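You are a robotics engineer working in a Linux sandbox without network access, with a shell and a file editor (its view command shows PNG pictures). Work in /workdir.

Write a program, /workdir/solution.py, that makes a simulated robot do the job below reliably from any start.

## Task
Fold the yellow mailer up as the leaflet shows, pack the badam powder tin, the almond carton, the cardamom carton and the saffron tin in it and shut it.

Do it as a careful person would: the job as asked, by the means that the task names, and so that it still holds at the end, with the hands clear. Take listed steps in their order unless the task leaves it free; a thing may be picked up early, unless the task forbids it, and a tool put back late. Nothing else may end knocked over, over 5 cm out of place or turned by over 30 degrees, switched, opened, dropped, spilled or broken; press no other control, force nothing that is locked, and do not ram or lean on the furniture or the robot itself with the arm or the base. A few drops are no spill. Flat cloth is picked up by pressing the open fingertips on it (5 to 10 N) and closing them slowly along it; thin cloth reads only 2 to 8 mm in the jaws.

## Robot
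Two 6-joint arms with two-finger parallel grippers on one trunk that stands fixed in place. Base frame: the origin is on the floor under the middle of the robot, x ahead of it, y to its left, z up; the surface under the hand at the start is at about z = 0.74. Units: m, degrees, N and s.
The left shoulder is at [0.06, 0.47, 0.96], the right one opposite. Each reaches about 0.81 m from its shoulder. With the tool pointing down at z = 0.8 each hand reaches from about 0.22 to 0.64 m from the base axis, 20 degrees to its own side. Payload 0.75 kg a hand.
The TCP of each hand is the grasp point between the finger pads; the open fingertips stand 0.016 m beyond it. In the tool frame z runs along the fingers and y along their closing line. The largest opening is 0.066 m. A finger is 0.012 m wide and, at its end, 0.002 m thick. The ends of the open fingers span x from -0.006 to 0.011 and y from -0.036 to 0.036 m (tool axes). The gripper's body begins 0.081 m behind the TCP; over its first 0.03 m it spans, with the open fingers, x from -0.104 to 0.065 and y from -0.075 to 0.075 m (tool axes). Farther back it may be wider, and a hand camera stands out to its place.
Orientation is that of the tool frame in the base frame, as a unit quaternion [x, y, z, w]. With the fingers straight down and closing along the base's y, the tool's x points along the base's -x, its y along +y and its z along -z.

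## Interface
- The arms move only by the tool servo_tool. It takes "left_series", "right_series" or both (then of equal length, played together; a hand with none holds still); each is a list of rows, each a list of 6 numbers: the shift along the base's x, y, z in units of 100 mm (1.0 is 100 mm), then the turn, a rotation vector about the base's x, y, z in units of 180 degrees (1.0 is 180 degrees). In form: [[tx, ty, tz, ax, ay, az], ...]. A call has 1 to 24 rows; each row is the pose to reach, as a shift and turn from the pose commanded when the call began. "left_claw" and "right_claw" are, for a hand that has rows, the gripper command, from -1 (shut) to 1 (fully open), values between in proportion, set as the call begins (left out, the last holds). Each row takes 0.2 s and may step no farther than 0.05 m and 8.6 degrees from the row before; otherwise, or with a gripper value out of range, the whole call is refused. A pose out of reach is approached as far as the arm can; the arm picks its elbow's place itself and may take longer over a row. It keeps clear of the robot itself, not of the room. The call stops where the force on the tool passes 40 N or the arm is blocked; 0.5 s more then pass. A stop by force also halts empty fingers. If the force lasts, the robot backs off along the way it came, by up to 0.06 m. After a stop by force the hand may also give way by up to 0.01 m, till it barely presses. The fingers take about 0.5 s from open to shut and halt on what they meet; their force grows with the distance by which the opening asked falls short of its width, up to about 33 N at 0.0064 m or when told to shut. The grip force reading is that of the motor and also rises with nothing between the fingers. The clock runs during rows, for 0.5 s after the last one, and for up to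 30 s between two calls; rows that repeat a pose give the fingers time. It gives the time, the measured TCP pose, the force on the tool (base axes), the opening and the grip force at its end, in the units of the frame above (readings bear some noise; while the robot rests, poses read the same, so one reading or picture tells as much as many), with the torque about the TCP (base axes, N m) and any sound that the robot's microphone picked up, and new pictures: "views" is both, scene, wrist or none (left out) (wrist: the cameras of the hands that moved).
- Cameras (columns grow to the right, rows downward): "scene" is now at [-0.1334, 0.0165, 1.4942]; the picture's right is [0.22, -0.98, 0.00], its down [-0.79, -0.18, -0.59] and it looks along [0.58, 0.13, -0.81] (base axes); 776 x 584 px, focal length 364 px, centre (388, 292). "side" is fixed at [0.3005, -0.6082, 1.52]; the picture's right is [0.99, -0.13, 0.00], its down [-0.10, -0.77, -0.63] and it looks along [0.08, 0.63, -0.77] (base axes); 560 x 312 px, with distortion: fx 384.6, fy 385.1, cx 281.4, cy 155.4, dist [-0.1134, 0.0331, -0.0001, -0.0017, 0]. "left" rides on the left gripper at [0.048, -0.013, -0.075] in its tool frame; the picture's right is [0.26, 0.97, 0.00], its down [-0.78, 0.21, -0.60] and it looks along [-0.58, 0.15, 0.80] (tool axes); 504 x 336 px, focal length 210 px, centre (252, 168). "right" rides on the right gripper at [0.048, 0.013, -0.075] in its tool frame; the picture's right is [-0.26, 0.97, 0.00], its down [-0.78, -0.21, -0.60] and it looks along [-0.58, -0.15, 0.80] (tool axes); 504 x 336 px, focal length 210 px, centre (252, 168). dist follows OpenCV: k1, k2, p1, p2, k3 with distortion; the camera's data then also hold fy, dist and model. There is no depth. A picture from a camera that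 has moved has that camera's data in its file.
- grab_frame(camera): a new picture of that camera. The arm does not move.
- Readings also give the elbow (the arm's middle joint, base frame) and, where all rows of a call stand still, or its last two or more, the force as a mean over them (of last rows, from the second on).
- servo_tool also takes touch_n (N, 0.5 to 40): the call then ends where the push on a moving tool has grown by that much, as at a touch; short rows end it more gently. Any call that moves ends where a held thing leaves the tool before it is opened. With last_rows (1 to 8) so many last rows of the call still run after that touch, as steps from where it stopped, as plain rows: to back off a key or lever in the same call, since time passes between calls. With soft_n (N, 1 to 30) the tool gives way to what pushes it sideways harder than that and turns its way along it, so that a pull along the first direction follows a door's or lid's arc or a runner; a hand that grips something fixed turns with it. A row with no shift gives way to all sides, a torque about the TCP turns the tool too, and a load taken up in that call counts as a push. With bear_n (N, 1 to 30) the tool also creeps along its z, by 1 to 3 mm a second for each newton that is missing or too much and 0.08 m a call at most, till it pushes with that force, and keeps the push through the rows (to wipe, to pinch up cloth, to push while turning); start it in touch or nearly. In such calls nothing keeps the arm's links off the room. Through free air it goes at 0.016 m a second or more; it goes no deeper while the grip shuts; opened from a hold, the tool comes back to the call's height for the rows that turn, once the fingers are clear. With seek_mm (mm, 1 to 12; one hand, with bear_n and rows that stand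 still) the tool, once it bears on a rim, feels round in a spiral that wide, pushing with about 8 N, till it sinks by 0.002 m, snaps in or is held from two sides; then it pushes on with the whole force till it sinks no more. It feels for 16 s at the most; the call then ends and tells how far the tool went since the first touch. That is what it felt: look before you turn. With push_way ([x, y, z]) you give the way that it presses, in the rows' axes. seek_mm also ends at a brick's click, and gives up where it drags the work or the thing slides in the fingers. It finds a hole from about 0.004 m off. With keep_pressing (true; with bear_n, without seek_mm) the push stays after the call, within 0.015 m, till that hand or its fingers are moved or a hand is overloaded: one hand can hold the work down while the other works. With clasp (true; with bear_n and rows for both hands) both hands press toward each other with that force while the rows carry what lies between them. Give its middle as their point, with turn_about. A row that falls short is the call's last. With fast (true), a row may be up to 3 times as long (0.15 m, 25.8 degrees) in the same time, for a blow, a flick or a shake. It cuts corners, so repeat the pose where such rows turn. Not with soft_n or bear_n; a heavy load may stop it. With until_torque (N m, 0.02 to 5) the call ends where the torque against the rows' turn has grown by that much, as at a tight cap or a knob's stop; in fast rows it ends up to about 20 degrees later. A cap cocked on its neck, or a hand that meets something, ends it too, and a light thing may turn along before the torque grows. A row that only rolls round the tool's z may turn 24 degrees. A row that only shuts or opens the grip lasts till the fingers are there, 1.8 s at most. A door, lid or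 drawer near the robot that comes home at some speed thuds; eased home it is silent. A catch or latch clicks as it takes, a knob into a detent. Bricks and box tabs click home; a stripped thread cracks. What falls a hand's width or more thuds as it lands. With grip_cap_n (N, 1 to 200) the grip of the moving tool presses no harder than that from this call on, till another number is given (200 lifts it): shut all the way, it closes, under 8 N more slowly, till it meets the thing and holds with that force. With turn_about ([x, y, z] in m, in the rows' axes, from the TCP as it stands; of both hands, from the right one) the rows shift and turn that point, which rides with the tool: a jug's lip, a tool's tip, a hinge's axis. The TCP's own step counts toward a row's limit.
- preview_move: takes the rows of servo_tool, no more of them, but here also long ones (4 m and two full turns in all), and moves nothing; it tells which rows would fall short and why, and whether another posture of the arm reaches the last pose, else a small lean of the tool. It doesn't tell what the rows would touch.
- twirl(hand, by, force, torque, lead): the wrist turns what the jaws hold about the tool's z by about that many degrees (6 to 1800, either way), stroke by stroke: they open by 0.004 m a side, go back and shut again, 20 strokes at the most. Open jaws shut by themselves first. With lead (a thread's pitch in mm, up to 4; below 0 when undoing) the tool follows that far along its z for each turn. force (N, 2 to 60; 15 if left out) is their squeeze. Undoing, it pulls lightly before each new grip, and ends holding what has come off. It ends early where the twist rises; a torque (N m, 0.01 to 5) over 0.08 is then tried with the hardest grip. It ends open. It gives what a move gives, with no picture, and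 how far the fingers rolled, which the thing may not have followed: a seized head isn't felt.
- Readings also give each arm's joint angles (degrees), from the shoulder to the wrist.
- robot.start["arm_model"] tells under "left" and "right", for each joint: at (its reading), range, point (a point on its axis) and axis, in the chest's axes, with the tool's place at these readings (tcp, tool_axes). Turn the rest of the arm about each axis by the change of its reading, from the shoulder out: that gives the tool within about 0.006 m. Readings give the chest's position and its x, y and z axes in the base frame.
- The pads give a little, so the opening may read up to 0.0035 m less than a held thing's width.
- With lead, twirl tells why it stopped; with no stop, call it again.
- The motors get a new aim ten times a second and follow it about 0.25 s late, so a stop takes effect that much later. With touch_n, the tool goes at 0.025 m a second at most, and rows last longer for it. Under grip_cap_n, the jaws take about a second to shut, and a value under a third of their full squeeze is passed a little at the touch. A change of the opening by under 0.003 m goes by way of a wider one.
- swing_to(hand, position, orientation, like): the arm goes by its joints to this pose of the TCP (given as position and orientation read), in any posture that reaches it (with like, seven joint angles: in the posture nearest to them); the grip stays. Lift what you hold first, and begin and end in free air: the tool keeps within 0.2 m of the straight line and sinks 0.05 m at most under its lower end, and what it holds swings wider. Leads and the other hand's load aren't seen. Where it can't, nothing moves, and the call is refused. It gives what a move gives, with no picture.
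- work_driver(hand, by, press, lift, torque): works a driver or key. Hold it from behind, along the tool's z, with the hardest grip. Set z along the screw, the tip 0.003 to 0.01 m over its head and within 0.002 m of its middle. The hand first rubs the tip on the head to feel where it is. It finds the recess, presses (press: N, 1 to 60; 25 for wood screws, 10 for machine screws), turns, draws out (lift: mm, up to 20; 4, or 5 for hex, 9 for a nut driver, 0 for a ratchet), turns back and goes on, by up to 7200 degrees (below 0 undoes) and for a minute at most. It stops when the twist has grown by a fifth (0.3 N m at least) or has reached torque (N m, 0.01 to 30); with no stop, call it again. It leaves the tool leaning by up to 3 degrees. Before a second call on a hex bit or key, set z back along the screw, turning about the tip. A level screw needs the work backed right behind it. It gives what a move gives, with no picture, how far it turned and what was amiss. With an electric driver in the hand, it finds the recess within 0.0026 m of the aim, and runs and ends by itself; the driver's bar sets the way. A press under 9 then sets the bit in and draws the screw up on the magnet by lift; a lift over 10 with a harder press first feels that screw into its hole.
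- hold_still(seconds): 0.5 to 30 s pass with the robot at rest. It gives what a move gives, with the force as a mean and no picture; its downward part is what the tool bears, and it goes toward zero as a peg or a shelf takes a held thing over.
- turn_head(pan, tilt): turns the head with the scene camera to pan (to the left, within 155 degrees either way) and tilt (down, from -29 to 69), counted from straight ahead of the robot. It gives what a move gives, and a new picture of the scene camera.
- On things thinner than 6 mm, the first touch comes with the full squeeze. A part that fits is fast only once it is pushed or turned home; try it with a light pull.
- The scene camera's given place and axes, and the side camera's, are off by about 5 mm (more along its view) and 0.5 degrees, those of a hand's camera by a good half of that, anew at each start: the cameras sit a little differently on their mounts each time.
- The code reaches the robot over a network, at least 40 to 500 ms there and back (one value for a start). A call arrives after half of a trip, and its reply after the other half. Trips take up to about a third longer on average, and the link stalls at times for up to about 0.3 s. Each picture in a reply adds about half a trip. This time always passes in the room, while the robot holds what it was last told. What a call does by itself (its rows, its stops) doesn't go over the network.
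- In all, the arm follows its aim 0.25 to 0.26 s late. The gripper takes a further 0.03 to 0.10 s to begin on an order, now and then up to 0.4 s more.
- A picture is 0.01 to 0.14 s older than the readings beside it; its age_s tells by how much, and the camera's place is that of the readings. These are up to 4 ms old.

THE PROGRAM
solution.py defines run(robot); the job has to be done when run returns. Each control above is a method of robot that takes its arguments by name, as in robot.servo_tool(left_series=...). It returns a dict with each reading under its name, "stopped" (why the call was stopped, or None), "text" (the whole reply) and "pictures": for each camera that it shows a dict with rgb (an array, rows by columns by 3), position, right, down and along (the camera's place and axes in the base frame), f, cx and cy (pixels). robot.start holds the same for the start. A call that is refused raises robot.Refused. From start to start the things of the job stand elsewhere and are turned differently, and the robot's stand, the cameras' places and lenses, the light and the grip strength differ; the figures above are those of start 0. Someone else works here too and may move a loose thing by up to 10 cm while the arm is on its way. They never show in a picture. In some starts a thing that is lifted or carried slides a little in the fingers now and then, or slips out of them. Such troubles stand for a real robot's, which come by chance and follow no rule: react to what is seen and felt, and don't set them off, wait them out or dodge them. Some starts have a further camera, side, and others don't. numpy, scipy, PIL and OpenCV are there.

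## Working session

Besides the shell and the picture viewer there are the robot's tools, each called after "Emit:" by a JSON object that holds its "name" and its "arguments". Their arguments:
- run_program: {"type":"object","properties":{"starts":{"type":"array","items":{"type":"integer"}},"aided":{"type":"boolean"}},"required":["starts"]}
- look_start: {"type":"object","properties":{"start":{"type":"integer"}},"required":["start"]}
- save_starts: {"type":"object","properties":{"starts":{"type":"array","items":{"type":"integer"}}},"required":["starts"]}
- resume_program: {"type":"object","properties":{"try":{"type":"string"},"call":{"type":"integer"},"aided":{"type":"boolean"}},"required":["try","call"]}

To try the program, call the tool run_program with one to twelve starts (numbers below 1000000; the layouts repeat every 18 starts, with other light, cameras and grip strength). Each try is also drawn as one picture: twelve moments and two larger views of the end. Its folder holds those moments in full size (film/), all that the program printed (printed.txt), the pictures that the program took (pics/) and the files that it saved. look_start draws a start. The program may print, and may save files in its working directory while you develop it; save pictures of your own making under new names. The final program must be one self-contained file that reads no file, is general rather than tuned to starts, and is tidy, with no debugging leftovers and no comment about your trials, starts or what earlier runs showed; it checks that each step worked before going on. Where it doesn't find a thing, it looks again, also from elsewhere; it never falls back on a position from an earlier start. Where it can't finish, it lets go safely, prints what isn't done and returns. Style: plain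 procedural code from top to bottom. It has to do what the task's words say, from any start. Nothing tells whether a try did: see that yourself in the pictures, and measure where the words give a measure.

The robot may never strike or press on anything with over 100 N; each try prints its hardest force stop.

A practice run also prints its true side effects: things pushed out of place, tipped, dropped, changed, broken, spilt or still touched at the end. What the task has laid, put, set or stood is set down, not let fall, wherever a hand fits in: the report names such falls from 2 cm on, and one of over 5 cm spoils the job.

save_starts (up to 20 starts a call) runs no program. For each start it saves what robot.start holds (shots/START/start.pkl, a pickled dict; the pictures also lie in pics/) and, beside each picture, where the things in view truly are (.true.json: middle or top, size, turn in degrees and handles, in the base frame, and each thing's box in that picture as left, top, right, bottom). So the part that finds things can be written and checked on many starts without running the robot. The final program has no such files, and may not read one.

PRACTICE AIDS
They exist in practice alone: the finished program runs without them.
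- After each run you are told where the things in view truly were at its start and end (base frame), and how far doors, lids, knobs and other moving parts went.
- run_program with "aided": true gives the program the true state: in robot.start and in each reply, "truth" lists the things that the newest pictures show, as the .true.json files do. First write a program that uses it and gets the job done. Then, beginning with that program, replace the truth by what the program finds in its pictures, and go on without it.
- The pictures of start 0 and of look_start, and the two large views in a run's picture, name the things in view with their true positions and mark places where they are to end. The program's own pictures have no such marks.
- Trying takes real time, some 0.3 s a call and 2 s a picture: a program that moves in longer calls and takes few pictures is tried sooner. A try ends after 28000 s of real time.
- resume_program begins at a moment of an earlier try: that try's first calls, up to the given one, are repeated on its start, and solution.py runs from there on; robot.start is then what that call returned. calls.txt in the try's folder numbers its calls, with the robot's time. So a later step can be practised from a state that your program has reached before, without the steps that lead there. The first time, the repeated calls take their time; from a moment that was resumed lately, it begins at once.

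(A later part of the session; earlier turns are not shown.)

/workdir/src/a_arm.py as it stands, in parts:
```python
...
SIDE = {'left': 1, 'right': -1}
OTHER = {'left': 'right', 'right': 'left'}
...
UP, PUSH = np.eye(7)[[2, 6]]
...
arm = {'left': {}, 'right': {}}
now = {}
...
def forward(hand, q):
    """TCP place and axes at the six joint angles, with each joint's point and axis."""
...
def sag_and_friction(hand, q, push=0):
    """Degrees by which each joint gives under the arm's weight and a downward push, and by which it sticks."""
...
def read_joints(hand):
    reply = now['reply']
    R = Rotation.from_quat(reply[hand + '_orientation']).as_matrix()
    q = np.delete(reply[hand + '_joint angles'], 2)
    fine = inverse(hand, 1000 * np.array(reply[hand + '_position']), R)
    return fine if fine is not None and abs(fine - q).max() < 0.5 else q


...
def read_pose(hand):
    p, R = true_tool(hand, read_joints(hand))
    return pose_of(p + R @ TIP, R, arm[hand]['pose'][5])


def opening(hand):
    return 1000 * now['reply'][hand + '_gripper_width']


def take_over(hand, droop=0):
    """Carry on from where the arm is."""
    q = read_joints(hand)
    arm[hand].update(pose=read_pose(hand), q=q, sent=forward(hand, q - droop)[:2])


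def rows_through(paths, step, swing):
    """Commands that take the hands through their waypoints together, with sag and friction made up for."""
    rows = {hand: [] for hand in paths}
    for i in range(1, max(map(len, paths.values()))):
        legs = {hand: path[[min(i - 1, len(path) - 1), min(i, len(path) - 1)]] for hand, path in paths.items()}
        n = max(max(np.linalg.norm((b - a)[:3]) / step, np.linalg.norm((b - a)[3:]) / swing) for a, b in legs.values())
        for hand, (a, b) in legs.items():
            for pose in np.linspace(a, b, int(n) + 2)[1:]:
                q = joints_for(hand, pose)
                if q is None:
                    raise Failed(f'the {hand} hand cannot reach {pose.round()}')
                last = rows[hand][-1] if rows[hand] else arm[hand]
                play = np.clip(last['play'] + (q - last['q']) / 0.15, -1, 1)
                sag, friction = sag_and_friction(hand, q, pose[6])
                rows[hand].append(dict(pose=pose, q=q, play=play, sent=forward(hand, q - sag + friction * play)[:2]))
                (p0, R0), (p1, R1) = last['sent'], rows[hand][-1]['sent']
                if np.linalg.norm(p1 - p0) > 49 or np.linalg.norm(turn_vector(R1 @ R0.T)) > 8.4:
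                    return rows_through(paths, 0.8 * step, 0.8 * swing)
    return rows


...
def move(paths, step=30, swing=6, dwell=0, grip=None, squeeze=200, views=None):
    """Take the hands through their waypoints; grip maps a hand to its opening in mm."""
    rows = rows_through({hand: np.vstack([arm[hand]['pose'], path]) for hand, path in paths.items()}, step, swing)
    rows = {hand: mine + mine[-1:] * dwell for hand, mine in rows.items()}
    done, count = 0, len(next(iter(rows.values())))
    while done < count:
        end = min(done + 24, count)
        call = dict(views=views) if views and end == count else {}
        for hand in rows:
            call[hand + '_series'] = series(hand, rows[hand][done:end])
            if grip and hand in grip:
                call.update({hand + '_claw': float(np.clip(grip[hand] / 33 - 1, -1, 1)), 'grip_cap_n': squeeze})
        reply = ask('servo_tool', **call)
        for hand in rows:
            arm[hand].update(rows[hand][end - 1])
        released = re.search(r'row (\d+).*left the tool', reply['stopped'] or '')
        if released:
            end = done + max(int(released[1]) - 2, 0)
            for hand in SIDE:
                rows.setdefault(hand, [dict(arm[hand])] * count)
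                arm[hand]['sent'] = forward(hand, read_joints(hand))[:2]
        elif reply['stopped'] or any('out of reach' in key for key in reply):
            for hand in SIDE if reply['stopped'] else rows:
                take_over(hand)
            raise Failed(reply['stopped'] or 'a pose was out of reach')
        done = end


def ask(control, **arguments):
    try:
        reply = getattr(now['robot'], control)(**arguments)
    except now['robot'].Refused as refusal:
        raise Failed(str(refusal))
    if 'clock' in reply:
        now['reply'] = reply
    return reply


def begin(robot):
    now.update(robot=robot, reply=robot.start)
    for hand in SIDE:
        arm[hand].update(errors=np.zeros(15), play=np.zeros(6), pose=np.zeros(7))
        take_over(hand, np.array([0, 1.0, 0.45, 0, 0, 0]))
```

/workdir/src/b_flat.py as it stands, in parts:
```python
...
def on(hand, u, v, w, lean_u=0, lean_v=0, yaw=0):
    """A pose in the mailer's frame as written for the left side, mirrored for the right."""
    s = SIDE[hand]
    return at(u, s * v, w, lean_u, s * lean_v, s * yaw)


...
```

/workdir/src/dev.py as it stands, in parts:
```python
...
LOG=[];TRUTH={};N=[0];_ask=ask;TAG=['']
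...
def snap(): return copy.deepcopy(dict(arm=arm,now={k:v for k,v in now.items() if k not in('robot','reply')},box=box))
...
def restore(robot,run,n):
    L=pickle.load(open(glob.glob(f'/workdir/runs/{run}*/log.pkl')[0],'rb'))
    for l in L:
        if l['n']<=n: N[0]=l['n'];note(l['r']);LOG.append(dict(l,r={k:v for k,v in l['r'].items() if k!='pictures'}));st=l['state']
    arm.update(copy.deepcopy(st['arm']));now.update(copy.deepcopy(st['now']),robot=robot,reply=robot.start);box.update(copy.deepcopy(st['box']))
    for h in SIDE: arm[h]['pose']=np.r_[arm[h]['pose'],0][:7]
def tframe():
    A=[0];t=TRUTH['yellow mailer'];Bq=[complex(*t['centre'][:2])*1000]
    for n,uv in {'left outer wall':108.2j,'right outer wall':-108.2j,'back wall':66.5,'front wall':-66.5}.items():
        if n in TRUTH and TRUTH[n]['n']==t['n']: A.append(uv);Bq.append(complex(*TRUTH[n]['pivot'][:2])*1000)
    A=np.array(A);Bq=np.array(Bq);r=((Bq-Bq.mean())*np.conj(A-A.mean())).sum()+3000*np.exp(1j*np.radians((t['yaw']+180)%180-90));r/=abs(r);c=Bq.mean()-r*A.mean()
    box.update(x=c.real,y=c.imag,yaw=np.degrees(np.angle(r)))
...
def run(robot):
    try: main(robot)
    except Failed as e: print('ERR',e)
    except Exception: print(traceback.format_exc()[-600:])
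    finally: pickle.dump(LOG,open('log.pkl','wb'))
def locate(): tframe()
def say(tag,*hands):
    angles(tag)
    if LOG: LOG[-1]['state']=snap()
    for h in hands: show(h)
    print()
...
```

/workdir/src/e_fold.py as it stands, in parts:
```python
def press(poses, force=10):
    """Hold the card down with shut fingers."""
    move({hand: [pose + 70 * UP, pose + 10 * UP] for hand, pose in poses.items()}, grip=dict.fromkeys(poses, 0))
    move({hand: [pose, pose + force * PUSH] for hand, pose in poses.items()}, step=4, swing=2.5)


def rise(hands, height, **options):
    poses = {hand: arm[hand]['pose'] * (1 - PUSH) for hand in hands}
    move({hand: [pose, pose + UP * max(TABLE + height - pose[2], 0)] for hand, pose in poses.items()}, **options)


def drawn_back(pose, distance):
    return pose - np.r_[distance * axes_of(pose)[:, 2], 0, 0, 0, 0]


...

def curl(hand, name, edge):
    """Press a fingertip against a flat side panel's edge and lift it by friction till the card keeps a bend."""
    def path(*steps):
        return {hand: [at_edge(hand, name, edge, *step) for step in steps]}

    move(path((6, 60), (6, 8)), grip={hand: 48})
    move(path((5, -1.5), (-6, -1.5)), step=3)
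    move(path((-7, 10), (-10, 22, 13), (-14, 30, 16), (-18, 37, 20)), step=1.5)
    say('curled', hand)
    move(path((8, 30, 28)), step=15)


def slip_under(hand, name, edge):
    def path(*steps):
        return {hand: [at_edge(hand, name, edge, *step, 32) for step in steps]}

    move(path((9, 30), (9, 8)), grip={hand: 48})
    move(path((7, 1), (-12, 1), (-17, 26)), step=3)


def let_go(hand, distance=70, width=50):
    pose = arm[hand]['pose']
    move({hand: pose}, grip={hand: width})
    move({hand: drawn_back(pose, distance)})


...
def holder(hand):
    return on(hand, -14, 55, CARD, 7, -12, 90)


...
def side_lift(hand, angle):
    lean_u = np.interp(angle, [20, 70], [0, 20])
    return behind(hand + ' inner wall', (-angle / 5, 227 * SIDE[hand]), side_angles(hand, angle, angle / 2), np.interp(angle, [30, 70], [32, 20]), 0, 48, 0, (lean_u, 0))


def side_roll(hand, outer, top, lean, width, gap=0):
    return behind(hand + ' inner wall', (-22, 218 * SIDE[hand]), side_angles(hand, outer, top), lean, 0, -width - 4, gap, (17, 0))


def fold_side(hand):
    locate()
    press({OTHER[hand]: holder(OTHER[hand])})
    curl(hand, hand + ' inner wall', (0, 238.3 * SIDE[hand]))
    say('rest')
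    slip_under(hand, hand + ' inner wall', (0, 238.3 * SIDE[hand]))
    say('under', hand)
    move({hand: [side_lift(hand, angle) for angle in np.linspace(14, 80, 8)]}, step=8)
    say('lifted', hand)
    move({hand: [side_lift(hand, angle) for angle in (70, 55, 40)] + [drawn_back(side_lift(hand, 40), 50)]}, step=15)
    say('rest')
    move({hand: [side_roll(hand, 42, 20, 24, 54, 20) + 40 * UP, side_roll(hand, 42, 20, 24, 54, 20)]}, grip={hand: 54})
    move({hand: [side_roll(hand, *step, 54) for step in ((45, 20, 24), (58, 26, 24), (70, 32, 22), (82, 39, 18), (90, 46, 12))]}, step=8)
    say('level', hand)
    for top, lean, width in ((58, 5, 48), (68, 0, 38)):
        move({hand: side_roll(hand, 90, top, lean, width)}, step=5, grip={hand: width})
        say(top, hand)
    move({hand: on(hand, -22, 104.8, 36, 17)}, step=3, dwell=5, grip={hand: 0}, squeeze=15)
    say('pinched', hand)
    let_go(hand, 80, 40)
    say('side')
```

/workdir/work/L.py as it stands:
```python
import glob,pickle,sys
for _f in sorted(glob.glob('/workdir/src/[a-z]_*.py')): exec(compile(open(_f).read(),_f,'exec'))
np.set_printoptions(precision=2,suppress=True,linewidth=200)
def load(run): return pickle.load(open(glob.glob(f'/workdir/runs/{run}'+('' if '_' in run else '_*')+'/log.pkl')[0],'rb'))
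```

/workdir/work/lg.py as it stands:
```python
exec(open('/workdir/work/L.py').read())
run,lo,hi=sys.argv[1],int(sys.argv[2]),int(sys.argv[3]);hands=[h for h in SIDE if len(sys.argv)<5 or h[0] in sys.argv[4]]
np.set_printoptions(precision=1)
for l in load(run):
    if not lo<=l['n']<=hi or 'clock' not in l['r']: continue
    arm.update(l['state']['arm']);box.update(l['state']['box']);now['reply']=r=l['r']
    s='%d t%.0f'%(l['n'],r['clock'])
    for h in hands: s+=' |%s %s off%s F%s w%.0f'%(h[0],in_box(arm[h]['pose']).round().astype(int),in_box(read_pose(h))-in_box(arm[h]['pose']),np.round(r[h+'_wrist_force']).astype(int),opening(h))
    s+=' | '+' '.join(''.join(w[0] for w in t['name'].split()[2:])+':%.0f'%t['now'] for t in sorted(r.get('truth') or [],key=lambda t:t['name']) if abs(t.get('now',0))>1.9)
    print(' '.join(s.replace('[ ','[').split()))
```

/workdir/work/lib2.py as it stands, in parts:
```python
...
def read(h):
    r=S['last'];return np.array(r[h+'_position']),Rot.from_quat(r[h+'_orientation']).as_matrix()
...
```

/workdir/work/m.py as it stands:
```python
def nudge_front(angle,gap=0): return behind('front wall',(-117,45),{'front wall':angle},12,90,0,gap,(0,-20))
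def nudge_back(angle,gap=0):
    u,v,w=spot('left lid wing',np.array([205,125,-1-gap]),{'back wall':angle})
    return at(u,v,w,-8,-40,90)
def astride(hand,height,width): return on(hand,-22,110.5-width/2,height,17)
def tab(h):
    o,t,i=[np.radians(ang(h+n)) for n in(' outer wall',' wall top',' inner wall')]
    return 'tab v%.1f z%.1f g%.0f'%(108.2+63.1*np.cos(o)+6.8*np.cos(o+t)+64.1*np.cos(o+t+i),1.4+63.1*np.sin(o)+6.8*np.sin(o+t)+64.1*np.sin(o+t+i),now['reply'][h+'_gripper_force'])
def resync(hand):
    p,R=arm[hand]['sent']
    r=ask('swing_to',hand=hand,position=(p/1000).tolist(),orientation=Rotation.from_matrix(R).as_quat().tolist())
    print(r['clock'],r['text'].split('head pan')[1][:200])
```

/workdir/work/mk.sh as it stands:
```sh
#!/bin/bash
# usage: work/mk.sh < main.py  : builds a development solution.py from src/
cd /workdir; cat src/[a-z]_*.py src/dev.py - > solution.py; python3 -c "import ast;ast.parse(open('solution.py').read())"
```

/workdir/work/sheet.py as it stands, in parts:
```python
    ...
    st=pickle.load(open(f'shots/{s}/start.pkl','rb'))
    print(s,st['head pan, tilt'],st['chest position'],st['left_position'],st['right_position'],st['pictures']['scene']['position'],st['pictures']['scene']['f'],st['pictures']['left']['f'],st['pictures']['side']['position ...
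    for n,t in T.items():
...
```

Emit:
{"name": "resume_program", "arguments": {"try": "055_start1", "call": 220, "aided": true}}

```text
start 1: the program ran to its end; ended at 613 s after 14 calls; force stops 0; side effects: none; picture: runs/056_start1/film.png
truly, at the start (base frame, m): yellow mailer middle [0.33, -0.029, 0.741], turned -90.0 degrees; badam powder tin middle [0.447, 0.238, 0.753], turned -17.0 degrees; yellow mailer inside top [0.334, -0.029, 0.743], turned -90.0 degrees; almond carton middle [0.295, 0.334, 0.75], turned -36.0 degrees; cardamom carton middle [0.445, -0.321, 0.749], turned 63.0 degrees; saffron tin middle [0.508, -0.227, 0.748], turned -90.0 degrees; yellow mailer left inner wall middle [0.331, 0.18, 0.741], turned to 0.0 degrees (shut 90.0, open 0.0); yellow mailer left wall top middle [0.331, 0.146, 0.741], turned to 0.0 degrees (shut 90.0, open 0.0); yellow mailer left outer wall middle [0.331, 0.111, 0.741], turned to 0.0 degrees (shut 90.0, open 0.0); yellow mailer left back ear middle [0.428, 0.105, 0.741], turned to 0.0 degrees (shut 90.0, open 0.0); yellow mailer right outer wall middle [0.33, -0.169, 0.741], turned to 0.0 degrees (shut 90.0, open 0.0); yellow mailer right wall top middle [0.33, -0.204, 0.741], turned to 0.0 degrees (shut 90.0, open 0.0); yellow mailer left front ear middle [0.234, 0.106, 0.741], turned to -0.0 degrees (shut 90.0, open 0.0); yellow mailer right front ear middle [0.233, -0.164, 0.741], turned to -0.0 degrees (shut 90.0, open 0.0); yellow mailer left lid wing middle [0.527, 0.091, 0.741], turned to 0.0 degrees (shut 90.0, open 0.0); yellow mailer right inner wall middle [0.33, -0.238, 0.741], turned to 0.0 degrees (shut 90.0, open 0.0)
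truly, at the end (base frame, m): yellow mailer middle [0.436, 0.002, 0.741], turned -91.0 degrees; badam powder tin middle [0.59, 0.261, 0.753], turned -13.0 degrees; yellow mailer inside top [0.44, 0.002, 0.743], turned -91.0 degrees; almond carton middle [0.295, 0.334, 0.75], turned -36.0 degrees; cardamom carton middle [0.579, -0.352, 0.749], turned 0.0 degrees; saffron tin middle [0.588, -0.262, 0.748], turned -89.0 degrees; yellow mailer left wall top middle [0.438, 0.107, 0.805], turned to 89.7 degrees (shut 90.0, open 0.0); yellow mailer left lid wing middle [0.515, 0.121, 0.871], turned to 1.4 degrees (shut 90.0, open 0.0); yellow mailer right lid wing middle [0.51, -0.12, 0.871], turned to 0.1 degrees (shut 90.0, open 0.0); yellow mailer left outer wall middle [0.439, 0.11, 0.773], turned to 89.5 degrees (shut 90.0, open 0.0); yellow mailer right front ear middle [0.394, -0.107, 0.774], turned to 80.7 degrees (shut 90.0, open 0.0); yellow mailer left front ear middle [0.4, 0.108, 0.774], turned to 89.5 degrees (shut 90.0, open 0.0); yellow mailer left inner wall middle [0.438, 0.103, 0.774], turned to 89.6 degrees (shut 90.0, open 0.0); yellow mailer right back ear middle [0.473, -0.11, 0.774], turned to 79.0 degrees (shut 90.0, open 0.0); yellow mailer right wall top middle [0.432, -0.173, 0.742], turned to 0.6 degrees (shut 90.0, open 0.0); yellow mailer right outer wall middle [0.433, -0.138, 0.742], turned to 0.3 degrees (shut 90.0, open 0.0)
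truly, parts that move: yellow mailer left inner wall turns from 90 (shut) to 0 (open) degrees: 0 at the start, 0 to 111.8 on the way, 89.6 at the end; yellow mailer left wall top turns from 90 (shut) to 0 (open) degrees: 0 at the start, 0 to 89.7 on the way, 89.7 at the end; yellow mailer left outer wall turns from 90 (shut) to 0 (open) degrees: 0 at the start, 0 to 90.3 on the way, 89.5 at the end; yellow mailer left back ear turns from 90 (shut) to 0 (open) degrees: 0 at the start, 0 to 0 on the way, 0 at the end; yellow mailer right outer wall turns from 90 (shut) to 0 (open) degrees: 0 at the start, 0 to 0.4 on the way, 0.3 at the end; yellow mailer right wall top turns from 90 (shut) to 0 (open) degrees: 0 at the start, 0 to 0.7 on the way, 0.6 at the end; yellow mailer left front ear turns from 90 (shut) to 0 (open) degrees: -0 at the start, -0 to 89.8 on the way, 89.5 at the end; yellow mailer right front ear turns from 90 (shut) to 0 (open) degrees: -0 at the start, -0 to 80.7 on the way, 80.7 at the end
222 tab v100.6 z1.8 g23 bw:85 fw:86 lbe:90 lfe:90 liw:100 low:90 lwt:79 rbe:79 rfe:81 x:436 y:2 | l off 3 -1 3 F5 w0.0 
223 heard click, click
223 tab v100.7 z1.5 g23 liw:98 lwt:81 | l off 3 0 0 F16 w0.0 
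224 tab v100.7 z0.6 g23 liw:90 lwt:89 | l off 3 0 0 F23 w0.0 
225 tab v100.6 z0.5 g23  
a [ 1.7 -0.2  1. ] [ 5.8  6.4 16. ] half [0.2 0.  1.4] [ 0.3 -0.8 -0.2]
229 sw  | l off 1 0 1 F4 w0.0 | r off 6 6 15 F6 w0.0 
b [ 2.1 -0.4  1.4] [ 7.1  4.4 15.1] half [ 0.8 -0.3  1.1] [ 0.3 -0.5  0.2]
232 sw  | l off 3 -1 2 F5 w0.0 | r off 7 3 12 F3 w0.0 
c [ 2.  -0.3  1.2] [ 1.7 -0.2  1.6] half [ 0.7 -0.4  0.8] [-0.3 -0.2  0.5]
```

```bash
cd /workdir
python3 - <<'E'
s=open('src/a_arm.py').read()
a=s.index('def take_over(');b=s.index('def rows_through(')
s=s[:a]+'''def holding_command(hand):
    """About what the robot commands to keep an arm where it stopped."""
    q = read_joints(hand)
    arm[hand]['synced'] = False
    return forward(hand, q - sag_and_friction(hand, q)[0])[:2]


def take_over(hand):
    """Carry on from where the arm is."""
    arm[hand].update(pose=read_pose(hand), q=read_joints(hand), sent=holding_command(hand))


def sync(hand):
    """In free air, command an arm to where it is, so that the pose that rows count from is known again."""
    if not arm[hand]['synced']:
        reply, q = now['reply'], read_joints(hand)
        ask('swing_to', hand=hand, position=reply[hand + '_position'], orientation=reply[hand + '_orientation'], like=reply[hand + '_joint angles'])
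        arm[hand].update(sent=forward(hand, q)[:2], synced=True)


'''+s[b:]
s=s.replace('''                rows.setdefault(hand, [dict(arm[hand])] * count)
                arm[hand]['sent'] = forward(hand, read_joints(hand))[:2]
''','''                rows.setdefault(hand, [{key: arm[hand][key] for key in ('pose', 'q', 'play', 'sent')}] * count)
                arm[hand]['sent'] = holding_command(hand)
''')
s=s.replace('''        take_over(hand, np.array([0, 1.0, 0.45, 0, 0, 0]))
''','''        take_over(hand)
        sync(hand)
''')
s=s.replace('''        now['reply'] = reply
''','''        now['reply'] = reply
    now['clicks'] += str(reply.get('heard')).count('click')
''').replace("now.update(robot=robot, reply=robot.start)","now.update(robot=robot, reply=robot.start, clicks=0)")
open('src/a_arm.py','w').write(s)
s=open('src/dev.py').read()
s=s.replace("    for h in SIDE: arm[h]['pose']=np.r_[arm[h]['pose'],0][:7]","    for h in SIDE: arm[h].setdefault('synced',True)\n    now.setdefault('clicks',0)")
open('src/dev.py','w').write(s)
s=open('src/e_fold.py').read()
s=s.replace('''for hand, pose in poses.items()}, **options)
''','''for hand, pose in poses.items()}, **options)
    for hand in hands:
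        sync(hand)
''')
s=s.replace("def curl(hand, name, edge):","def curl(hand, name, edge, *further):").replace("(-18, 37, 20)), step=1.5)","(-18, 37, 20), *further), step=1.5)")
a=s.index('def fold_side(')
s=s[:a]+'''def astride(hand, height, width):
    return on(hand, -22, 110.5 - width / 2, height, 17)


def raise_side(hand):
    flap, edge = hand + ' inner wall', (0, 238.3 * SIDE[hand])
    curl(hand, flap, edge, (-25, 45, 25), (-33, 50, 30))
    say('rest')
    slip_under(hand, flap, edge)
    say('under', hand)
    move({hand: [side_lift(hand, angle) for angle in np.linspace(14, 76, 8)]}, step=8)
    say('lifted', hand)
    move({hand: [side_lift(hand, angle) for angle in (70, 55, 40)] + [drawn_back(side_lift(hand, 40), 50)]}, step=15)
    say('rest')


def roll_side(hand):
    """Lead the inner wall over the ears under one finger and down inside, till the fingers stand astride the wall."""
    first = side_roll(hand, 30, 10, 24, 54, 10)
    move({hand: [first + 50 * UP, first]}, grip={hand: 54})
    move({hand: [side_roll(hand, *step, 54) for step in ((45, 15, 24), (58, 26, 24), (70, 32, 22), (82, 39, 18), (88, 46, 12))]}, step=8)
    say('level', hand)
    move({hand: side_roll(hand, 88, 58, 5, 48)}, step=5, grip={hand: 48})
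    for height, width in ((44, 41), (29, 37), (24, 28), (24, 20)):
        move({hand: astride(hand, height, width)}, step=5, grip={hand: width})
        say(width, hand)


def seat_tabs(hand):
    """Squeeze the wall till the tabs are over their slots, ease off so that they sink in, and press them home."""
    for squeeze in (200, 8, 3, 1.5):
        move({hand: astride(hand, 25, 12)}, grip={hand: 0}, squeeze=squeeze, dwell=3)
        say(tab(hand), hand)
    let_go(hand, 80, 30)
    top = on(hand, -12, 103.5, 66, 17, 0, 60)
    move({hand: [top + 40 * UP, top + 8 * UP]}, grip={hand: 0})
    move({hand: [top, top + 14 * PUSH]}, step=4, swing=2.5)
    say(tab(hand), hand)
    rise([hand], 120)


def fold_side(hand):
    locate()
    press({OTHER[hand]: holder(OTHER[hand])})
    raise_side(hand)
    roll_side(hand)
    seat_tabs(hand)


'''
open('src/e_fold.py','w').write(s)
s=open('work/m.py').read()
open('src/dev.py','a').write(s[s.index('def tab('):s.index('def resync')])
open('work/m.py','w').write(s[:s.index('def astride')])
E
(cat work/m.py; cat <<'E'
def main(robot):
    restore(robot,'056',234);tframe()
    move({'right':on('right',-20,230,120,0,-10,0)})
    fold_side('right')
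    rise(SIDE,130)
    move({h:on(h,-80,150,190,25,-15,0) for h in SIDE},views='both',grip=dict(left=66,right=66));say('done')
E
) | work/mk.sh
```

```text
(no output)
```

Emit:
{"name": "resume_program", "arguments": {"try": "056_start1", "call": 234, "aided": true}}

```text
start 1: the program ran to its end; ended at 619 s after 2 calls; force stops 1, the hardest at 43 N; side effects: gift box left roll is still touched; picture: runs/057_start1/film.png
truly, at the start (base frame, m): yellow mailer middle [0.33, -0.029, 0.741], turned -90.0 degrees; badam powder tin middle [0.447, 0.238, 0.753], turned -17.0 degrees; yellow mailer inside top [0.334, -0.029, 0.743], turned -90.0 degrees; almond carton middle [0.295, 0.334, 0.75], turned -36.0 degrees; cardamom carton middle [0.445, -0.321, 0.749], turned 63.0 degrees; saffron tin middle [0.508, -0.227, 0.748], turned -90.0 degrees; yellow mailer left inner wall middle [0.331, 0.18, 0.741], turned to 0.0 degrees (shut 90.0, open 0.0); yellow mailer left wall top middle [0.331, 0.146, 0.741], turned to 0.0 degrees (shut 90.0, open 0.0); yellow mailer left outer wall middle [0.331, 0.111, 0.741], turned to 0.0 degrees (shut 90.0, open 0.0); yellow mailer left back ear middle [0.428, 0.105, 0.741], turned to 0.0 degrees (shut 90.0, open 0.0); yellow mailer right outer wall middle [0.33, -0.169, 0.741], turned to 0.0 degrees (shut 90.0, open 0.0); yellow mailer right wall top middle [0.33, -0.204, 0.741], turned to 0.0 degrees (shut 90.0, open 0.0); yellow mailer left front ear middle [0.234, 0.106, 0.741], turned to -0.0 degrees (shut 90.0, open 0.0); yellow mailer right front ear middle [0.233, -0.164, 0.741], turned to -0.0 degrees (shut 90.0, open 0.0); yellow mailer left lid wing middle [0.527, 0.091, 0.741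], turned to 0.0 degrees (shut 90.0, open 0.0); yellow mailer right inner wall middle [0.33, -0.238, 0.741], turned to 0.0 degrees (shut 90.0, open 0.0)
truly, at the end (base frame, m): yellow mailer middle [0.458, -0.058, 0.742], turned -92.0 degrees; badam powder tin middle [0.59, 0.261, 0.753], turned -13.0 degrees; yellow mailer inside top [0.462, -0.058, 0.743], turned -92.0 degrees; almond carton middle [0.295, 0.334, 0.75], turned -36.0 degrees; cardamom carton middle [0.579, -0.352, 0.749], turned 0.0 degrees; saffron tin middle [0.588, -0.262, 0.748], turned -89.0 degrees; yellow mailer left wall top middle [0.462, 0.047, 0.805], turned to 89.7 degrees (shut 90.0, open 0.0); yellow mailer left outer wall middle [0.462, 0.05, 0.773], turned to 89.5 degrees (shut 90.0, open 0.0); yellow mailer left front ear middle [0.423, 0.048, 0.774], turned to 89.5 degrees (shut 90.0, open 0.0); yellow mailer left inner wall middle [0.462, 0.043, 0.774], turned to 89.7 degrees (shut 90.0, open 0.0); yellow mailer right front ear middle [0.415, -0.167, 0.775], turned to 80.6 degrees (shut 90.0, open 0.0); yellow mailer right wall top middle [0.452, -0.233, 0.742], turned to 0.5 degrees (shut 90.0, open 0.0); yellow mailer right outer wall middle [0.453, -0.198, 0.742], turned to -0.2 degrees (shut 90.0, open 0.0); yellow mailer right inner wall middle [0.451, -0.267, 0.743], turned to -0.0 degrees (shut 90.0, open 0.0); yellow mailer left lid wing middle [0.539, 0.06, 0.871], turned to 1.3 degrees (shut 90.0, open 0.0); yellow mailer right back ear middle [0.494, -0.17, 0.775], turned to 79.0 degrees (shut 90.0, open 0.0)
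truly, parts that move: yellow mailer left inner wall turns from 90 (shut) to 0 (open) degrees: 0 at the start, 0 to 100.3 on the way, 89.7 at the end; yellow mailer left wall top turns from 90 (shut) to 0 (open) degrees: 0 at the start, 0 to 89.7 on the way, 89.7 at the end; yellow mailer left outer wall turns from 90 (shut) to 0 (open) degrees: 0 at the start, 0 to 89.7 on the way, 89.5 at the end; yellow mailer left back ear turns from 90 (shut) to 0 (open) degrees: 0 at the start, 0 to 0 on the way, 0 at the end; yellow mailer right outer wall turns from 90 (shut) to 0 (open) degrees: 0 at the start, -0.2 to 0.3 on the way, -0.2 at the end; yellow mailer right wall top turns from 90 (shut) to 0 (open) degrees: 0 at the start, 0 to 0.6 on the way, 0.5 at the end; yellow mailer left front ear turns from 90 (shut) to 0 (open) degrees: -0 at the start, -0 to 89.6 on the way, 89.5 at the end; yellow mailer right front ear turns from 90 (shut) to 0 (open) degrees: -0 at the start, -0 to 80.7 on the way, 80.6 at the end
236 STOP stopped in row 7 (left hand): the force on the tool passed its limit at 43 N (the readings
ERR stopped in row 7 (left hand): the force on the tool passed its limit at 43 N (the readings are from after the stop); the commanded pose is now the measured one
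```

```bash
cd /workdir && python3 - <<'E'
s=open('src/dev.py').read()
s=s.replace("st=l['state']","st=l.get('after',l['state'])").replace("    finally: pickle.dump","    finally:\n        LOG[-1].setdefault('after',snap());pickle.dump")
s=s.replace("    arm.update(copy.deepcopy(st['arm']))","    LOG[-1].pop('after',None)\n    arm.update(copy.deepcopy(st['arm']))")
open('src/dev.py','w').write(s)
s=open('work/lg.py').read().replace("arm.update(l['state']['arm'])","arm.update(l.get('after',l['state'])['arm'])");open('work/lg.py','w').write(s)
exec(open('work/L.py').read())
for l in load('056')[-2:]: print(l['n'],l['state']['arm']['left']['pose'],l['r']['left_position'])
E
(cat work/m.py; cat <<'E'
def main(robot):
    restore(robot,'056',233);tframe()
    move({'right':on('right',-20,230,120,0,-10,0)})
    fold_side('right')
    rise(SIDE,130)
    move({h:on(h,-80,150,190,25,-15,0) for h in SIDE},views='both',grip=dict(left=66,right=66));say('done')
E
) | work/mk.sh
```

```text
233 [419.77 152.01 870.     4.77 -10.11  88.71   0.  ] [0.4198, 0.1539, 0.9247]
234 [419.77 152.01 910.     4.77 -10.11  88.71   0.  ] [0.4204, 0.1526, 0.8862]
```

Emit:
{"name": "resume_program", "arguments": {"try": "056_start1", "call": 233, "aided": true}}

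```text
start 1: the program ran to its end; ended at 686 s after 34 calls; force stops 0; side effects: none; picture: runs/058_start1/film.png
truly, at the start (base frame, m): yellow mailer middle [0.33, -0.029, 0.741], turned -90.0 degrees; badam powder tin middle [0.447, 0.238, 0.753], turned -17.0 degrees; yellow mailer inside top [0.334, -0.029, 0.743], turned -90.0 degrees; almond carton middle [0.295, 0.334, 0.75], turned -36.0 degrees; cardamom carton middle [0.445, -0.321, 0.749], turned 63.0 degrees; saffron tin middle [0.508, -0.227, 0.748], turned -90.0 degrees; yellow mailer left inner wall middle [0.331, 0.18, 0.741], turned to 0.0 degrees (shut 90.0, open 0.0); yellow mailer left wall top middle [0.331, 0.146, 0.741], turned to 0.0 degrees (shut 90.0, open 0.0); yellow mailer left outer wall middle [0.331, 0.111, 0.741], turned to 0.0 degrees (shut 90.0, open 0.0); yellow mailer left back ear middle [0.428, 0.105, 0.741], turned to 0.0 degrees (shut 90.0, open 0.0); yellow mailer right outer wall middle [0.33, -0.169, 0.741], turned to 0.0 degrees (shut 90.0, open 0.0); yellow mailer right wall top middle [0.33, -0.204, 0.741], turned to 0.0 degrees (shut 90.0, open 0.0); yellow mailer left front ear middle [0.234, 0.106, 0.741], turned to -0.0 degrees (shut 90.0, open 0.0); yellow mailer right front ear middle [0.233, -0.164, 0.741], turned to -0.0 degrees (shut 90.0, open 0.0); yellow mailer left lid wing middle [0.527, 0.091, 0.741], turned to 0.0 degrees (shut 90.0, open 0.0); yellow mailer right inner wall middle [0.33, -0.238, 0.741], turned to 0.0 degrees (shut 90.0, open 0.0)
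truly, at the end (base frame, m): yellow mailer middle [0.436, 0.004, 0.741], turned -91.0 degrees; badam powder tin middle [0.59, 0.261, 0.753], turned -13.0 degrees; yellow mailer inside top [0.44, 0.003, 0.743], turned -91.0 degrees; almond carton middle [0.295, 0.334, 0.75], turned -36.0 degrees; cardamom carton middle [0.579, -0.352, 0.749], turned 0.0 degrees; saffron tin middle [0.588, -0.262, 0.748], turned -89.0 degrees; yellow mailer left wall top middle [0.438, 0.109, 0.805], turned to 89.6 degrees (shut 90.0, open 0.0); yellow mailer right wall top middle [0.434, -0.102, 0.806], turned to 69.4 degrees (shut 90.0, open 0.0); yellow mailer left lid wing middle [0.512, 0.123, 0.871], turned to 1.3 degrees (shut 90.0, open 0.0); yellow mailer right lid wing middle [0.509, -0.118, 0.871], turned to 0.1 degrees (shut 90.0, open 0.0); yellow mailer left front ear middle [0.399, 0.109, 0.774], turned to 89.5 degrees (shut 90.0, open 0.0); yellow mailer right front ear middle [0.395, -0.101, 0.774], turned to 89.6 degrees (shut 90.0, open 0.0); yellow mailer left outer wall middle [0.438, 0.112, 0.773], turned to 89.5 degrees (shut 90.0, open 0.0); yellow mailer left inner wall middle [0.438, 0.105, 0.774], turned to 89.7 degrees (shut 90.0, open 0.0); yellow mailer right inner wall middle [0.434, -0.098, 0.776], turned to 109.3 degrees (shut 90.0, open 0.0); yellow mailer right outer wall middle [0.434, -0.105, 0.773], turned to 89.9 degrees (shut 90.0, open 0.0)
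truly, parts that move: yellow mailer left inner wall turns from 90 (shut) to 0 (open) degrees: 0 at the start, 0 to 100.3 on the way, 89.7 at the end; yellow mailer left wall top turns from 90 (shut) to 0 (open) degrees: 0 at the start, 0 to 89.7 on the way, 89.6 at the end; yellow mailer left outer wall turns from 90 (shut) to 0 (open) degrees: 0 at the start, 0 to 89.7 on the way, 89.5 at the end; yellow mailer left back ear turns from 90 (shut) to 0 (open) degrees: 0 at the start, 0 to 0 on the way, 0 at the end; yellow mailer right outer wall turns from 90 (shut) to 0 (open) degrees: 0 at the start, 0 to 90.4 on the way, 89.9 at the end; yellow mailer right wall top turns from 90 (shut) to 0 (open) degrees: 0 at the start, 0 to 98.6 on the way, 69.4 at the end; yellow mailer left front ear turns from 90 (shut) to 0 (open) degrees: -0 at the start, -0 to 89.6 on the way, 89.5 at the end; yellow mailer right front ear turns from 90 (shut) to 0 (open) degrees: -0 at the start, -0 to 90.1 on the way, 89.6 at the end
240 curled bw:85 fw:86 lbe:90 lfe:90 liw:90 low:90 lwt:90 rbe:79 rfe:81 riw:10 row:21 rwt:11 x:437 y:2 | r off 5 -2 2 F15 w48.8 
241 rest riw:0 row:4 rwt:0 
243 under riw:4 row:15 rwt:4 | r off 3 0 1 F8 w48.4 
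245 lifted rfe:90 riw:13 row:90 rwt:32 | r off 5 -3 3 F17 w48.8 
246 rest riw:1 row:44 rwt:13 
248 level rbe:90 riw:10 row:90 rwt:71 | r off 4 0 4 F16 w53.7 
250 41 rbe:93 riw:18 rwt:96 | r off 4 2 8 F18 w41.1 
251 37 rbe:90 riw:38 rwt:99 | r off 4 3 5 F7 w38.2 
252 STOP stopped in row 2 (right hand): the held thing left the tool; the commanded pose is now the
253 28 riw:58 | r off 3 1 1 F8 w27.1 
254 20 riw:65 rwt:97 | r off 2 3 1 F26 w22.3 
255 tab v101.9 z2.7 g18 riw:110 rwt:70 | r off 2 0 3 F14 w8.6 
256 tab v101.8 z2.7 g18  | r off 2 0 3 F14 w8.6 
257 tab v101.8 z2.7 g18  | r off 2 0 3 F11 w8.6 
258 tab v101.8 z2.7 g18  | r off 1 0 3 F13 w8.6 
262 tab v100.4 z2.8 g22  | r off 2 -1 2 F33 w0.0 
267 done y:4
```

```bash
cd /workdir && python3 - <<'E'
exec(open('work/L.py').read())
for l in load('058'):
    r=l['r']
    if 250<=l['n']<=263: print(l['n'],r['clock'],r['right_gripper_width'],r['right_gripper_force'],r['left_gripper_width'],r['left_gripper_force'],r['text'].split('head pan')[1][22:200])
E
grep -E '^ *(21[3-7]|25[3-8])\b' runs/058_start1/calls.txt | cut -c1-260
```

```text
250 657.9 0.0411 1.2 0.0001 22.6 
251 659.8 0.0382 3.3 0.0001 22.2 
252 661.0 0.028 1.9 0.0001 22.3 opped in row 2 (right hand): the held thing left the tool; the commanded pose is now the measured one
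253 662.0 0.0271 0.8 0.0001 22.5 
254 663.3 0.0223 13.4 0.0001 22.0 
255 664.6 0.0086 18.2 0.0001 22.5 
256 666.0 0.0086 17.9 0.0001 22.6 
257 667.4 0.0086 17.5 0.0001 22.5 
258 668.7 0.0086 17.9 0.0001 22.1 
259 670.1 0.0302 0.0 0.0001 23.0 
260 671.3 0.0302 0.0 0.0001 22.1 
261 674.5 0.0 21.4 0.0001 22.9 
262 676.9 0.0 21.5 0.0001 22.1 
263 678.6 0.0 21.4 0.0001 22.6 
213 576.9 s servo_tool
214 578.5 s servo_tool
215 579.9 s servo_tool
216 581.2 s servo_tool
217 582.6 s servo_tool
253 662.0 s servo_tool
254 663.3 s servo_tool
255 664.6 s servo_tool
256 666.0 s servo_tool
257 667.4 s servo_tool
258 668.7 s servo_tool
```

```bash
cd /workdir && (cat work/m.py; cat <<'E'
def main(robot):
    restore(robot,'058',255);tframe();hand='right'
    for w,cap in ((0,200),(0,12),(0,6),(0,3),(0,1.5),(0,30),(0,3),(14,200),(0,200),(0,3)):
        move({hand: astride(hand,25,12)}, grip={hand: w},squeeze=cap,dwell=3);print(w,cap,tab(hand),opening(hand))
E
) | work/mk.sh
```

```text
(no output)
```

Emit:
{"name": "resume_program", "arguments": {"try": "058_start1", "call": 255, "aided": true}}

```text
start 1: the program ran to its end; ended at 680 s after 10 calls; force stops 0; side effects: gift box is still touched; gift box right side is still touched; gift box right inner is still touched; picture: runs/059_start1/film.png
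truly, at the start (base frame, m): yellow mailer middle [0.33, -0.029, 0.741], turned -90.0 degrees; badam powder tin middle [0.447, 0.238, 0.753], turned -17.0 degrees; yellow mailer inside top [0.334, -0.029, 0.743], turned -90.0 degrees; almond carton middle [0.295, 0.334, 0.75], turned -36.0 degrees; cardamom carton middle [0.445, -0.321, 0.749], turned 63.0 degrees; saffron tin middle [0.508, -0.227, 0.748], turned -90.0 degrees; yellow mailer left inner wall middle [0.331, 0.18, 0.741], turned to 0.0 degrees (shut 90.0, open 0.0); yellow mailer left wall top middle [0.331, 0.146, 0.741], turned to 0.0 degrees (shut 90.0, open 0.0); yellow mailer left outer wall middle [0.331, 0.111, 0.741], turned to 0.0 degrees (shut 90.0, open 0.0); yellow mailer left back ear middle [0.428, 0.105, 0.741], turned to 0.0 degrees (shut 90.0, open 0.0); yellow mailer right outer wall middle [0.33, -0.169, 0.741], turned to 0.0 degrees (shut 90.0, open 0.0); yellow mailer right wall top middle [0.33, -0.204, 0.741], turned to 0.0 degrees (shut 90.0, open 0.0); yellow mailer left front ear middle [0.234, 0.106, 0.741], turned to -0.0 degrees (shut 90.0, open 0.0); yellow mailer right front ear middle [0.233, -0.164, 0.741], turned to -0.0 degrees (shut 90.0, open 0.0); yellow mailer left lid wing middle [0.527, 0.091, 0.741], turned to 0.0 degrees (shut 90.0, open 0.0); yellow mailer right inner wall middle [0.33, -0.238, 0.741], turned to 0.0 degrees (shut 90.0, open 0.0)
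truly, at the end (base frame, m): yellow mailer middle [0.437, 0.003, 0.741], turned -91.0 degrees; badam powder tin middle [0.59, 0.261, 0.753], turned -13.0 degrees; yellow mailer inside top [0.441, 0.003, 0.743], turned -91.0 degrees; almond carton middle [0.295, 0.334, 0.75], turned -36.0 degrees; cardamom carton middle [0.579, -0.352, 0.749], turned 0.0 degrees; saffron tin middle [0.588, -0.262, 0.748], turned -89.0 degrees; yellow mailer right front ear middle [0.396, -0.102, 0.774], turned to 89.6 degrees (shut 90.0, open 0.0); yellow mailer right inner wall middle [0.435, -0.099, 0.776], turned to 109.3 degrees (shut 90.0, open 0.0); yellow mailer right outer wall middle [0.435, -0.106, 0.773], turned to 89.9 degrees (shut 90.0, open 0.0); yellow mailer right wall top middle [0.435, -0.102, 0.806], turned to 70.7 degrees (shut 90.0, open 0.0); yellow mailer left inner wall middle [0.439, 0.104, 0.774], turned to 89.7 degrees (shut 90.0, open 0.0); yellow mailer left outer wall middle [0.439, 0.111, 0.773], turned to 89.5 degrees (shut 90.0, open 0.0); yellow mailer right back ear middle [0.474, -0.103, 0.774], turned to 89.6 degrees (shut 90.0, open 0.0); yellow mailer left wall top middle [0.439, 0.108, 0.805], turned to 89.6 degrees (shut 90.0, open 0.0); yellow mailer left back ear middle [0.477, 0.107, 0.774], turned to 89.5 degrees (shut 90.0, open 0.0); yellow mailer front wall middle [0.368, 0.004, 0.773], turned to 85.9 degrees (shut 90.0, open 0.0)
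truly, parts that move: yellow mailer left inner wall turns from 90 (shut) to 0 (open) degrees: 0 at the start, 0 to 89.7 on the way, 89.7 at the end; yellow mailer left wall top turns from 90 (shut) to 0 (open) degrees: 0 at the start, 0 to 89.7 on the way, 89.6 at the end; yellow mailer left outer wall turns from 90 (shut) to 0 (open) degrees: 0 at the start, 0 to 89.5 on the way, 89.5 at the end; yellow mailer left back ear turns from 90 (shut) to 0 (open) degrees: 0 at the start, 0 to 89.5 on the way, 89.5 at the end; yellow mailer right outer wall turns from 90 (shut) to 0 (open) degrees: 0 at the start, 0 to 90.4 on the way, 89.9 at the end; yellow mailer right wall top turns from 90 (shut) to 0 (open) degrees: 0 at the start, 0 to 98.6 on the way, 70.7 at the end; yellow mailer left front ear turns from 90 (shut) to 0 (open) degrees: -0 at the start, -0 to -0 on the way, -0 at the end; yellow mailer right front ear turns from 90 (shut) to 0 (open) degrees: -0 at the start, -0 to 90.1 on the way, 89.6 at the end
0 200 tab v101.8 z2.7 g18 8.5
0 12 tab v101.8 z2.7 g18 8.5
0 6 tab v101.9 z2.7 g18 8.5
0 3 tab v101.9 z2.7 g19 8.5
0 1.5 tab v101.9 z2.7 g18 8.5
0 30 tab v101.9 z2.7 g19 8.5
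0 3 tab v101.8 z2.7 g19 8.5
14 200 tab v100.4 z2.8 g0 14.5
0 200 tab v101.9 z2.7 g31 8.200000000000001
0 3 tab v101.8 z2.7 g4 9.1
```

```bash
cd /workdir
(cat work/m.py; cat <<'E'
def main(robot):
    restore(robot,'059',265);tframe();hand='right'
    for f in (5,10,15):
        move({hand: astride(hand,25,12)+f*PUSH}, grip={hand: 0},squeeze=2,swing=2.5);say(tab(hand),hand)
    move({hand:astride(hand,25,12)},grip={hand:30})
    let_go(hand,80,30);say(tab(hand))
    rise(SIDE,130)
    move({h:on(h,-80,150,190,25,-15,0) for h in SIDE},views='both',grip=dict(left=66,right=66));say('done')
E
) | work/mk.sh
```

```text
(no output)
```

Emit:
{"name": "resume_program", "arguments": {"try": "059_start1", "call": 265, "aided": true}}

```text
start 1: the program ran to its end; ended at 695 s after 10 calls; force stops 0; side effects: none; picture: runs/060_start1/film.png
truly, at the start (base frame, m): yellow mailer middle [0.33, -0.029, 0.741], turned -90.0 degrees; badam powder tin middle [0.447, 0.238, 0.753], turned -17.0 degrees; yellow mailer inside top [0.334, -0.029, 0.743], turned -90.0 degrees; almond carton middle [0.295, 0.334, 0.75], turned -36.0 degrees; cardamom carton middle [0.445, -0.321, 0.749], turned 63.0 degrees; saffron tin middle [0.508, -0.227, 0.748], turned -90.0 degrees; yellow mailer left inner wall middle [0.331, 0.18, 0.741], turned to 0.0 degrees (shut 90.0, open 0.0); yellow mailer left wall top middle [0.331, 0.146, 0.741], turned to 0.0 degrees (shut 90.0, open 0.0); yellow mailer left outer wall middle [0.331, 0.111, 0.741], turned to 0.0 degrees (shut 90.0, open 0.0); yellow mailer left back ear middle [0.428, 0.105, 0.741], turned to 0.0 degrees (shut 90.0, open 0.0); yellow mailer right outer wall middle [0.33, -0.169, 0.741],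 turned to 0.0 degrees (shut 90.0, open 0.0); yellow mailer right wall top middle [0.33, -0.204, 0.741], turned to 0.0 degrees (shut 90.0, open 0.0); yellow mailer left front ear middle [0.234, 0.106, 0.741], turned to -0.0 degrees (shut 90.0, open 0.0); yellow mailer right front ear middle [0.233, -0.164, 0.741], turned to -0.0 degrees (shut 90.0, open 0.0); yellow mailer left lid wing middle [0.527, 0.091, 0.741], turned to 0.0 degrees (shut 90.0, open 0.0); yellow mailer right inner wall middle [0.33, -0.238, 0.741], turned to 0.0 degrees (shut 90.0, open 0.0)
truly, at the end (base frame, m): yellow mailer middle [0.436, 0.003, 0.741], turned -91.0 degrees; badam powder tin middle [0.59, 0.261, 0.753], turned -13.0 degrees; yellow mailer inside top [0.44, 0.003, 0.743], turned -91.0 degrees; almond carton middle [0.295, 0.334, 0.75], turned -36.0 degrees; cardamom carton middle [0.579, -0.352, 0.749], turned 0.0 degrees; saffron tin middle [0.588, -0.262, 0.748], turned -89.0 degrees; yellow mailer left wall top middle [0.438, 0.109, 0.805], turned to 89.5 degrees (shut 90.0, open 0.0); yellow mailer right wall top middle [0.434, -0.102, 0.805], turned to 82.0 degrees (shut 90.0, open 0.0); yellow mailer left lid wing middle [0.512, 0.123, 0.871], turned to 1.3 degrees (shut 90.0, open 0.0); yellow mailer right lid wing middle [0.509, -0.118, 0.871], turned to 0.1 degrees (shut 90.0, open 0.0); yellow mailer left front ear middle [0.398, 0.109, 0.774], turned to 89.5 degrees (shut 90.0, open 0.0); yellow mailer right front ear middle [0.395, -0.101, 0.774], turned to 89.5 degrees (shut 90.0, open 0.0); yellow mailer left outer wall middle [0.438, 0.112, 0.773], turned to 89.5 degrees (shut 90.0, open 0.0); yellow mailer left inner wall middle [0.438, 0.105, 0.774],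 turned to 89.8 degrees (shut 90.0, open 0.0); yellow mailer right outer wall middle [0.434, -0.105, 0.773], turned to 89.6 degrees (shut 90.0, open 0.0); yellow mailer right inner wall middle [0.434, -0.098, 0.774], turned to 97.2 degrees (shut 90.0, open 0.0)
truly, parts that move: yellow mailer left inner wall turns from 90 (shut) to 0 (open) degrees: 0 at the start, 0 to 89.8 on the way, 89.8 at the end; yellow mailer left wall top turns from 90 (shut) to 0 (open) degrees: 0 at the start, 0 to 89.7 on the way, 89.5 at the end; yellow mailer left outer wall turns from 90 (shut) to 0 (open) degrees: 0 at the start, 0 to 89.5 on the way, 89.5 at the end; yellow mailer left back ear turns from 90 (shut) to 0 (open) degrees: 0 at the start, 0 to 89.5 on the way, 89.5 at the end; yellow mailer right outer wall turns from 90 (shut) to 0 (open) degrees: 0 at the start, 0 to 90 on the way, 89.6 at the end; yellow mailer right wall top turns from 90 (shut) to 0 (open) degrees: 0 at the start, 0 to 82.3 on the way, 82 at the end; yellow mailer left front ear turns from 90 (shut) to 0 (open) degrees: -0 at the start, -0 to 89.5 on the way, 89.5 at the end; yellow mailer right front ear turns from 90 (shut) to 0 (open) degrees: -0 at the start, -0 to 89.6 on the way, 89.5 at the end
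266 tab v101.9 z2.0 g4 bw:86 fw:86 lbe:90 lfe:90 liw:90 low:90 lwt:90 rbe:90 rfe:90 riw:103 row:90 rwt:77 x:437 y:3 | r off 1 0 3 F9 w9.3 
267 heard click, click
267 tab v101.9 z1.4 g2 riw:99 rwt:82 | r off -3 0 -8 F9 w9.4 
268 tab v101.9 z1.4 g4  | r off -6 -1 -15 F12 w9.6 
271 tab v100.7 z1.4 g0  
275 done
```

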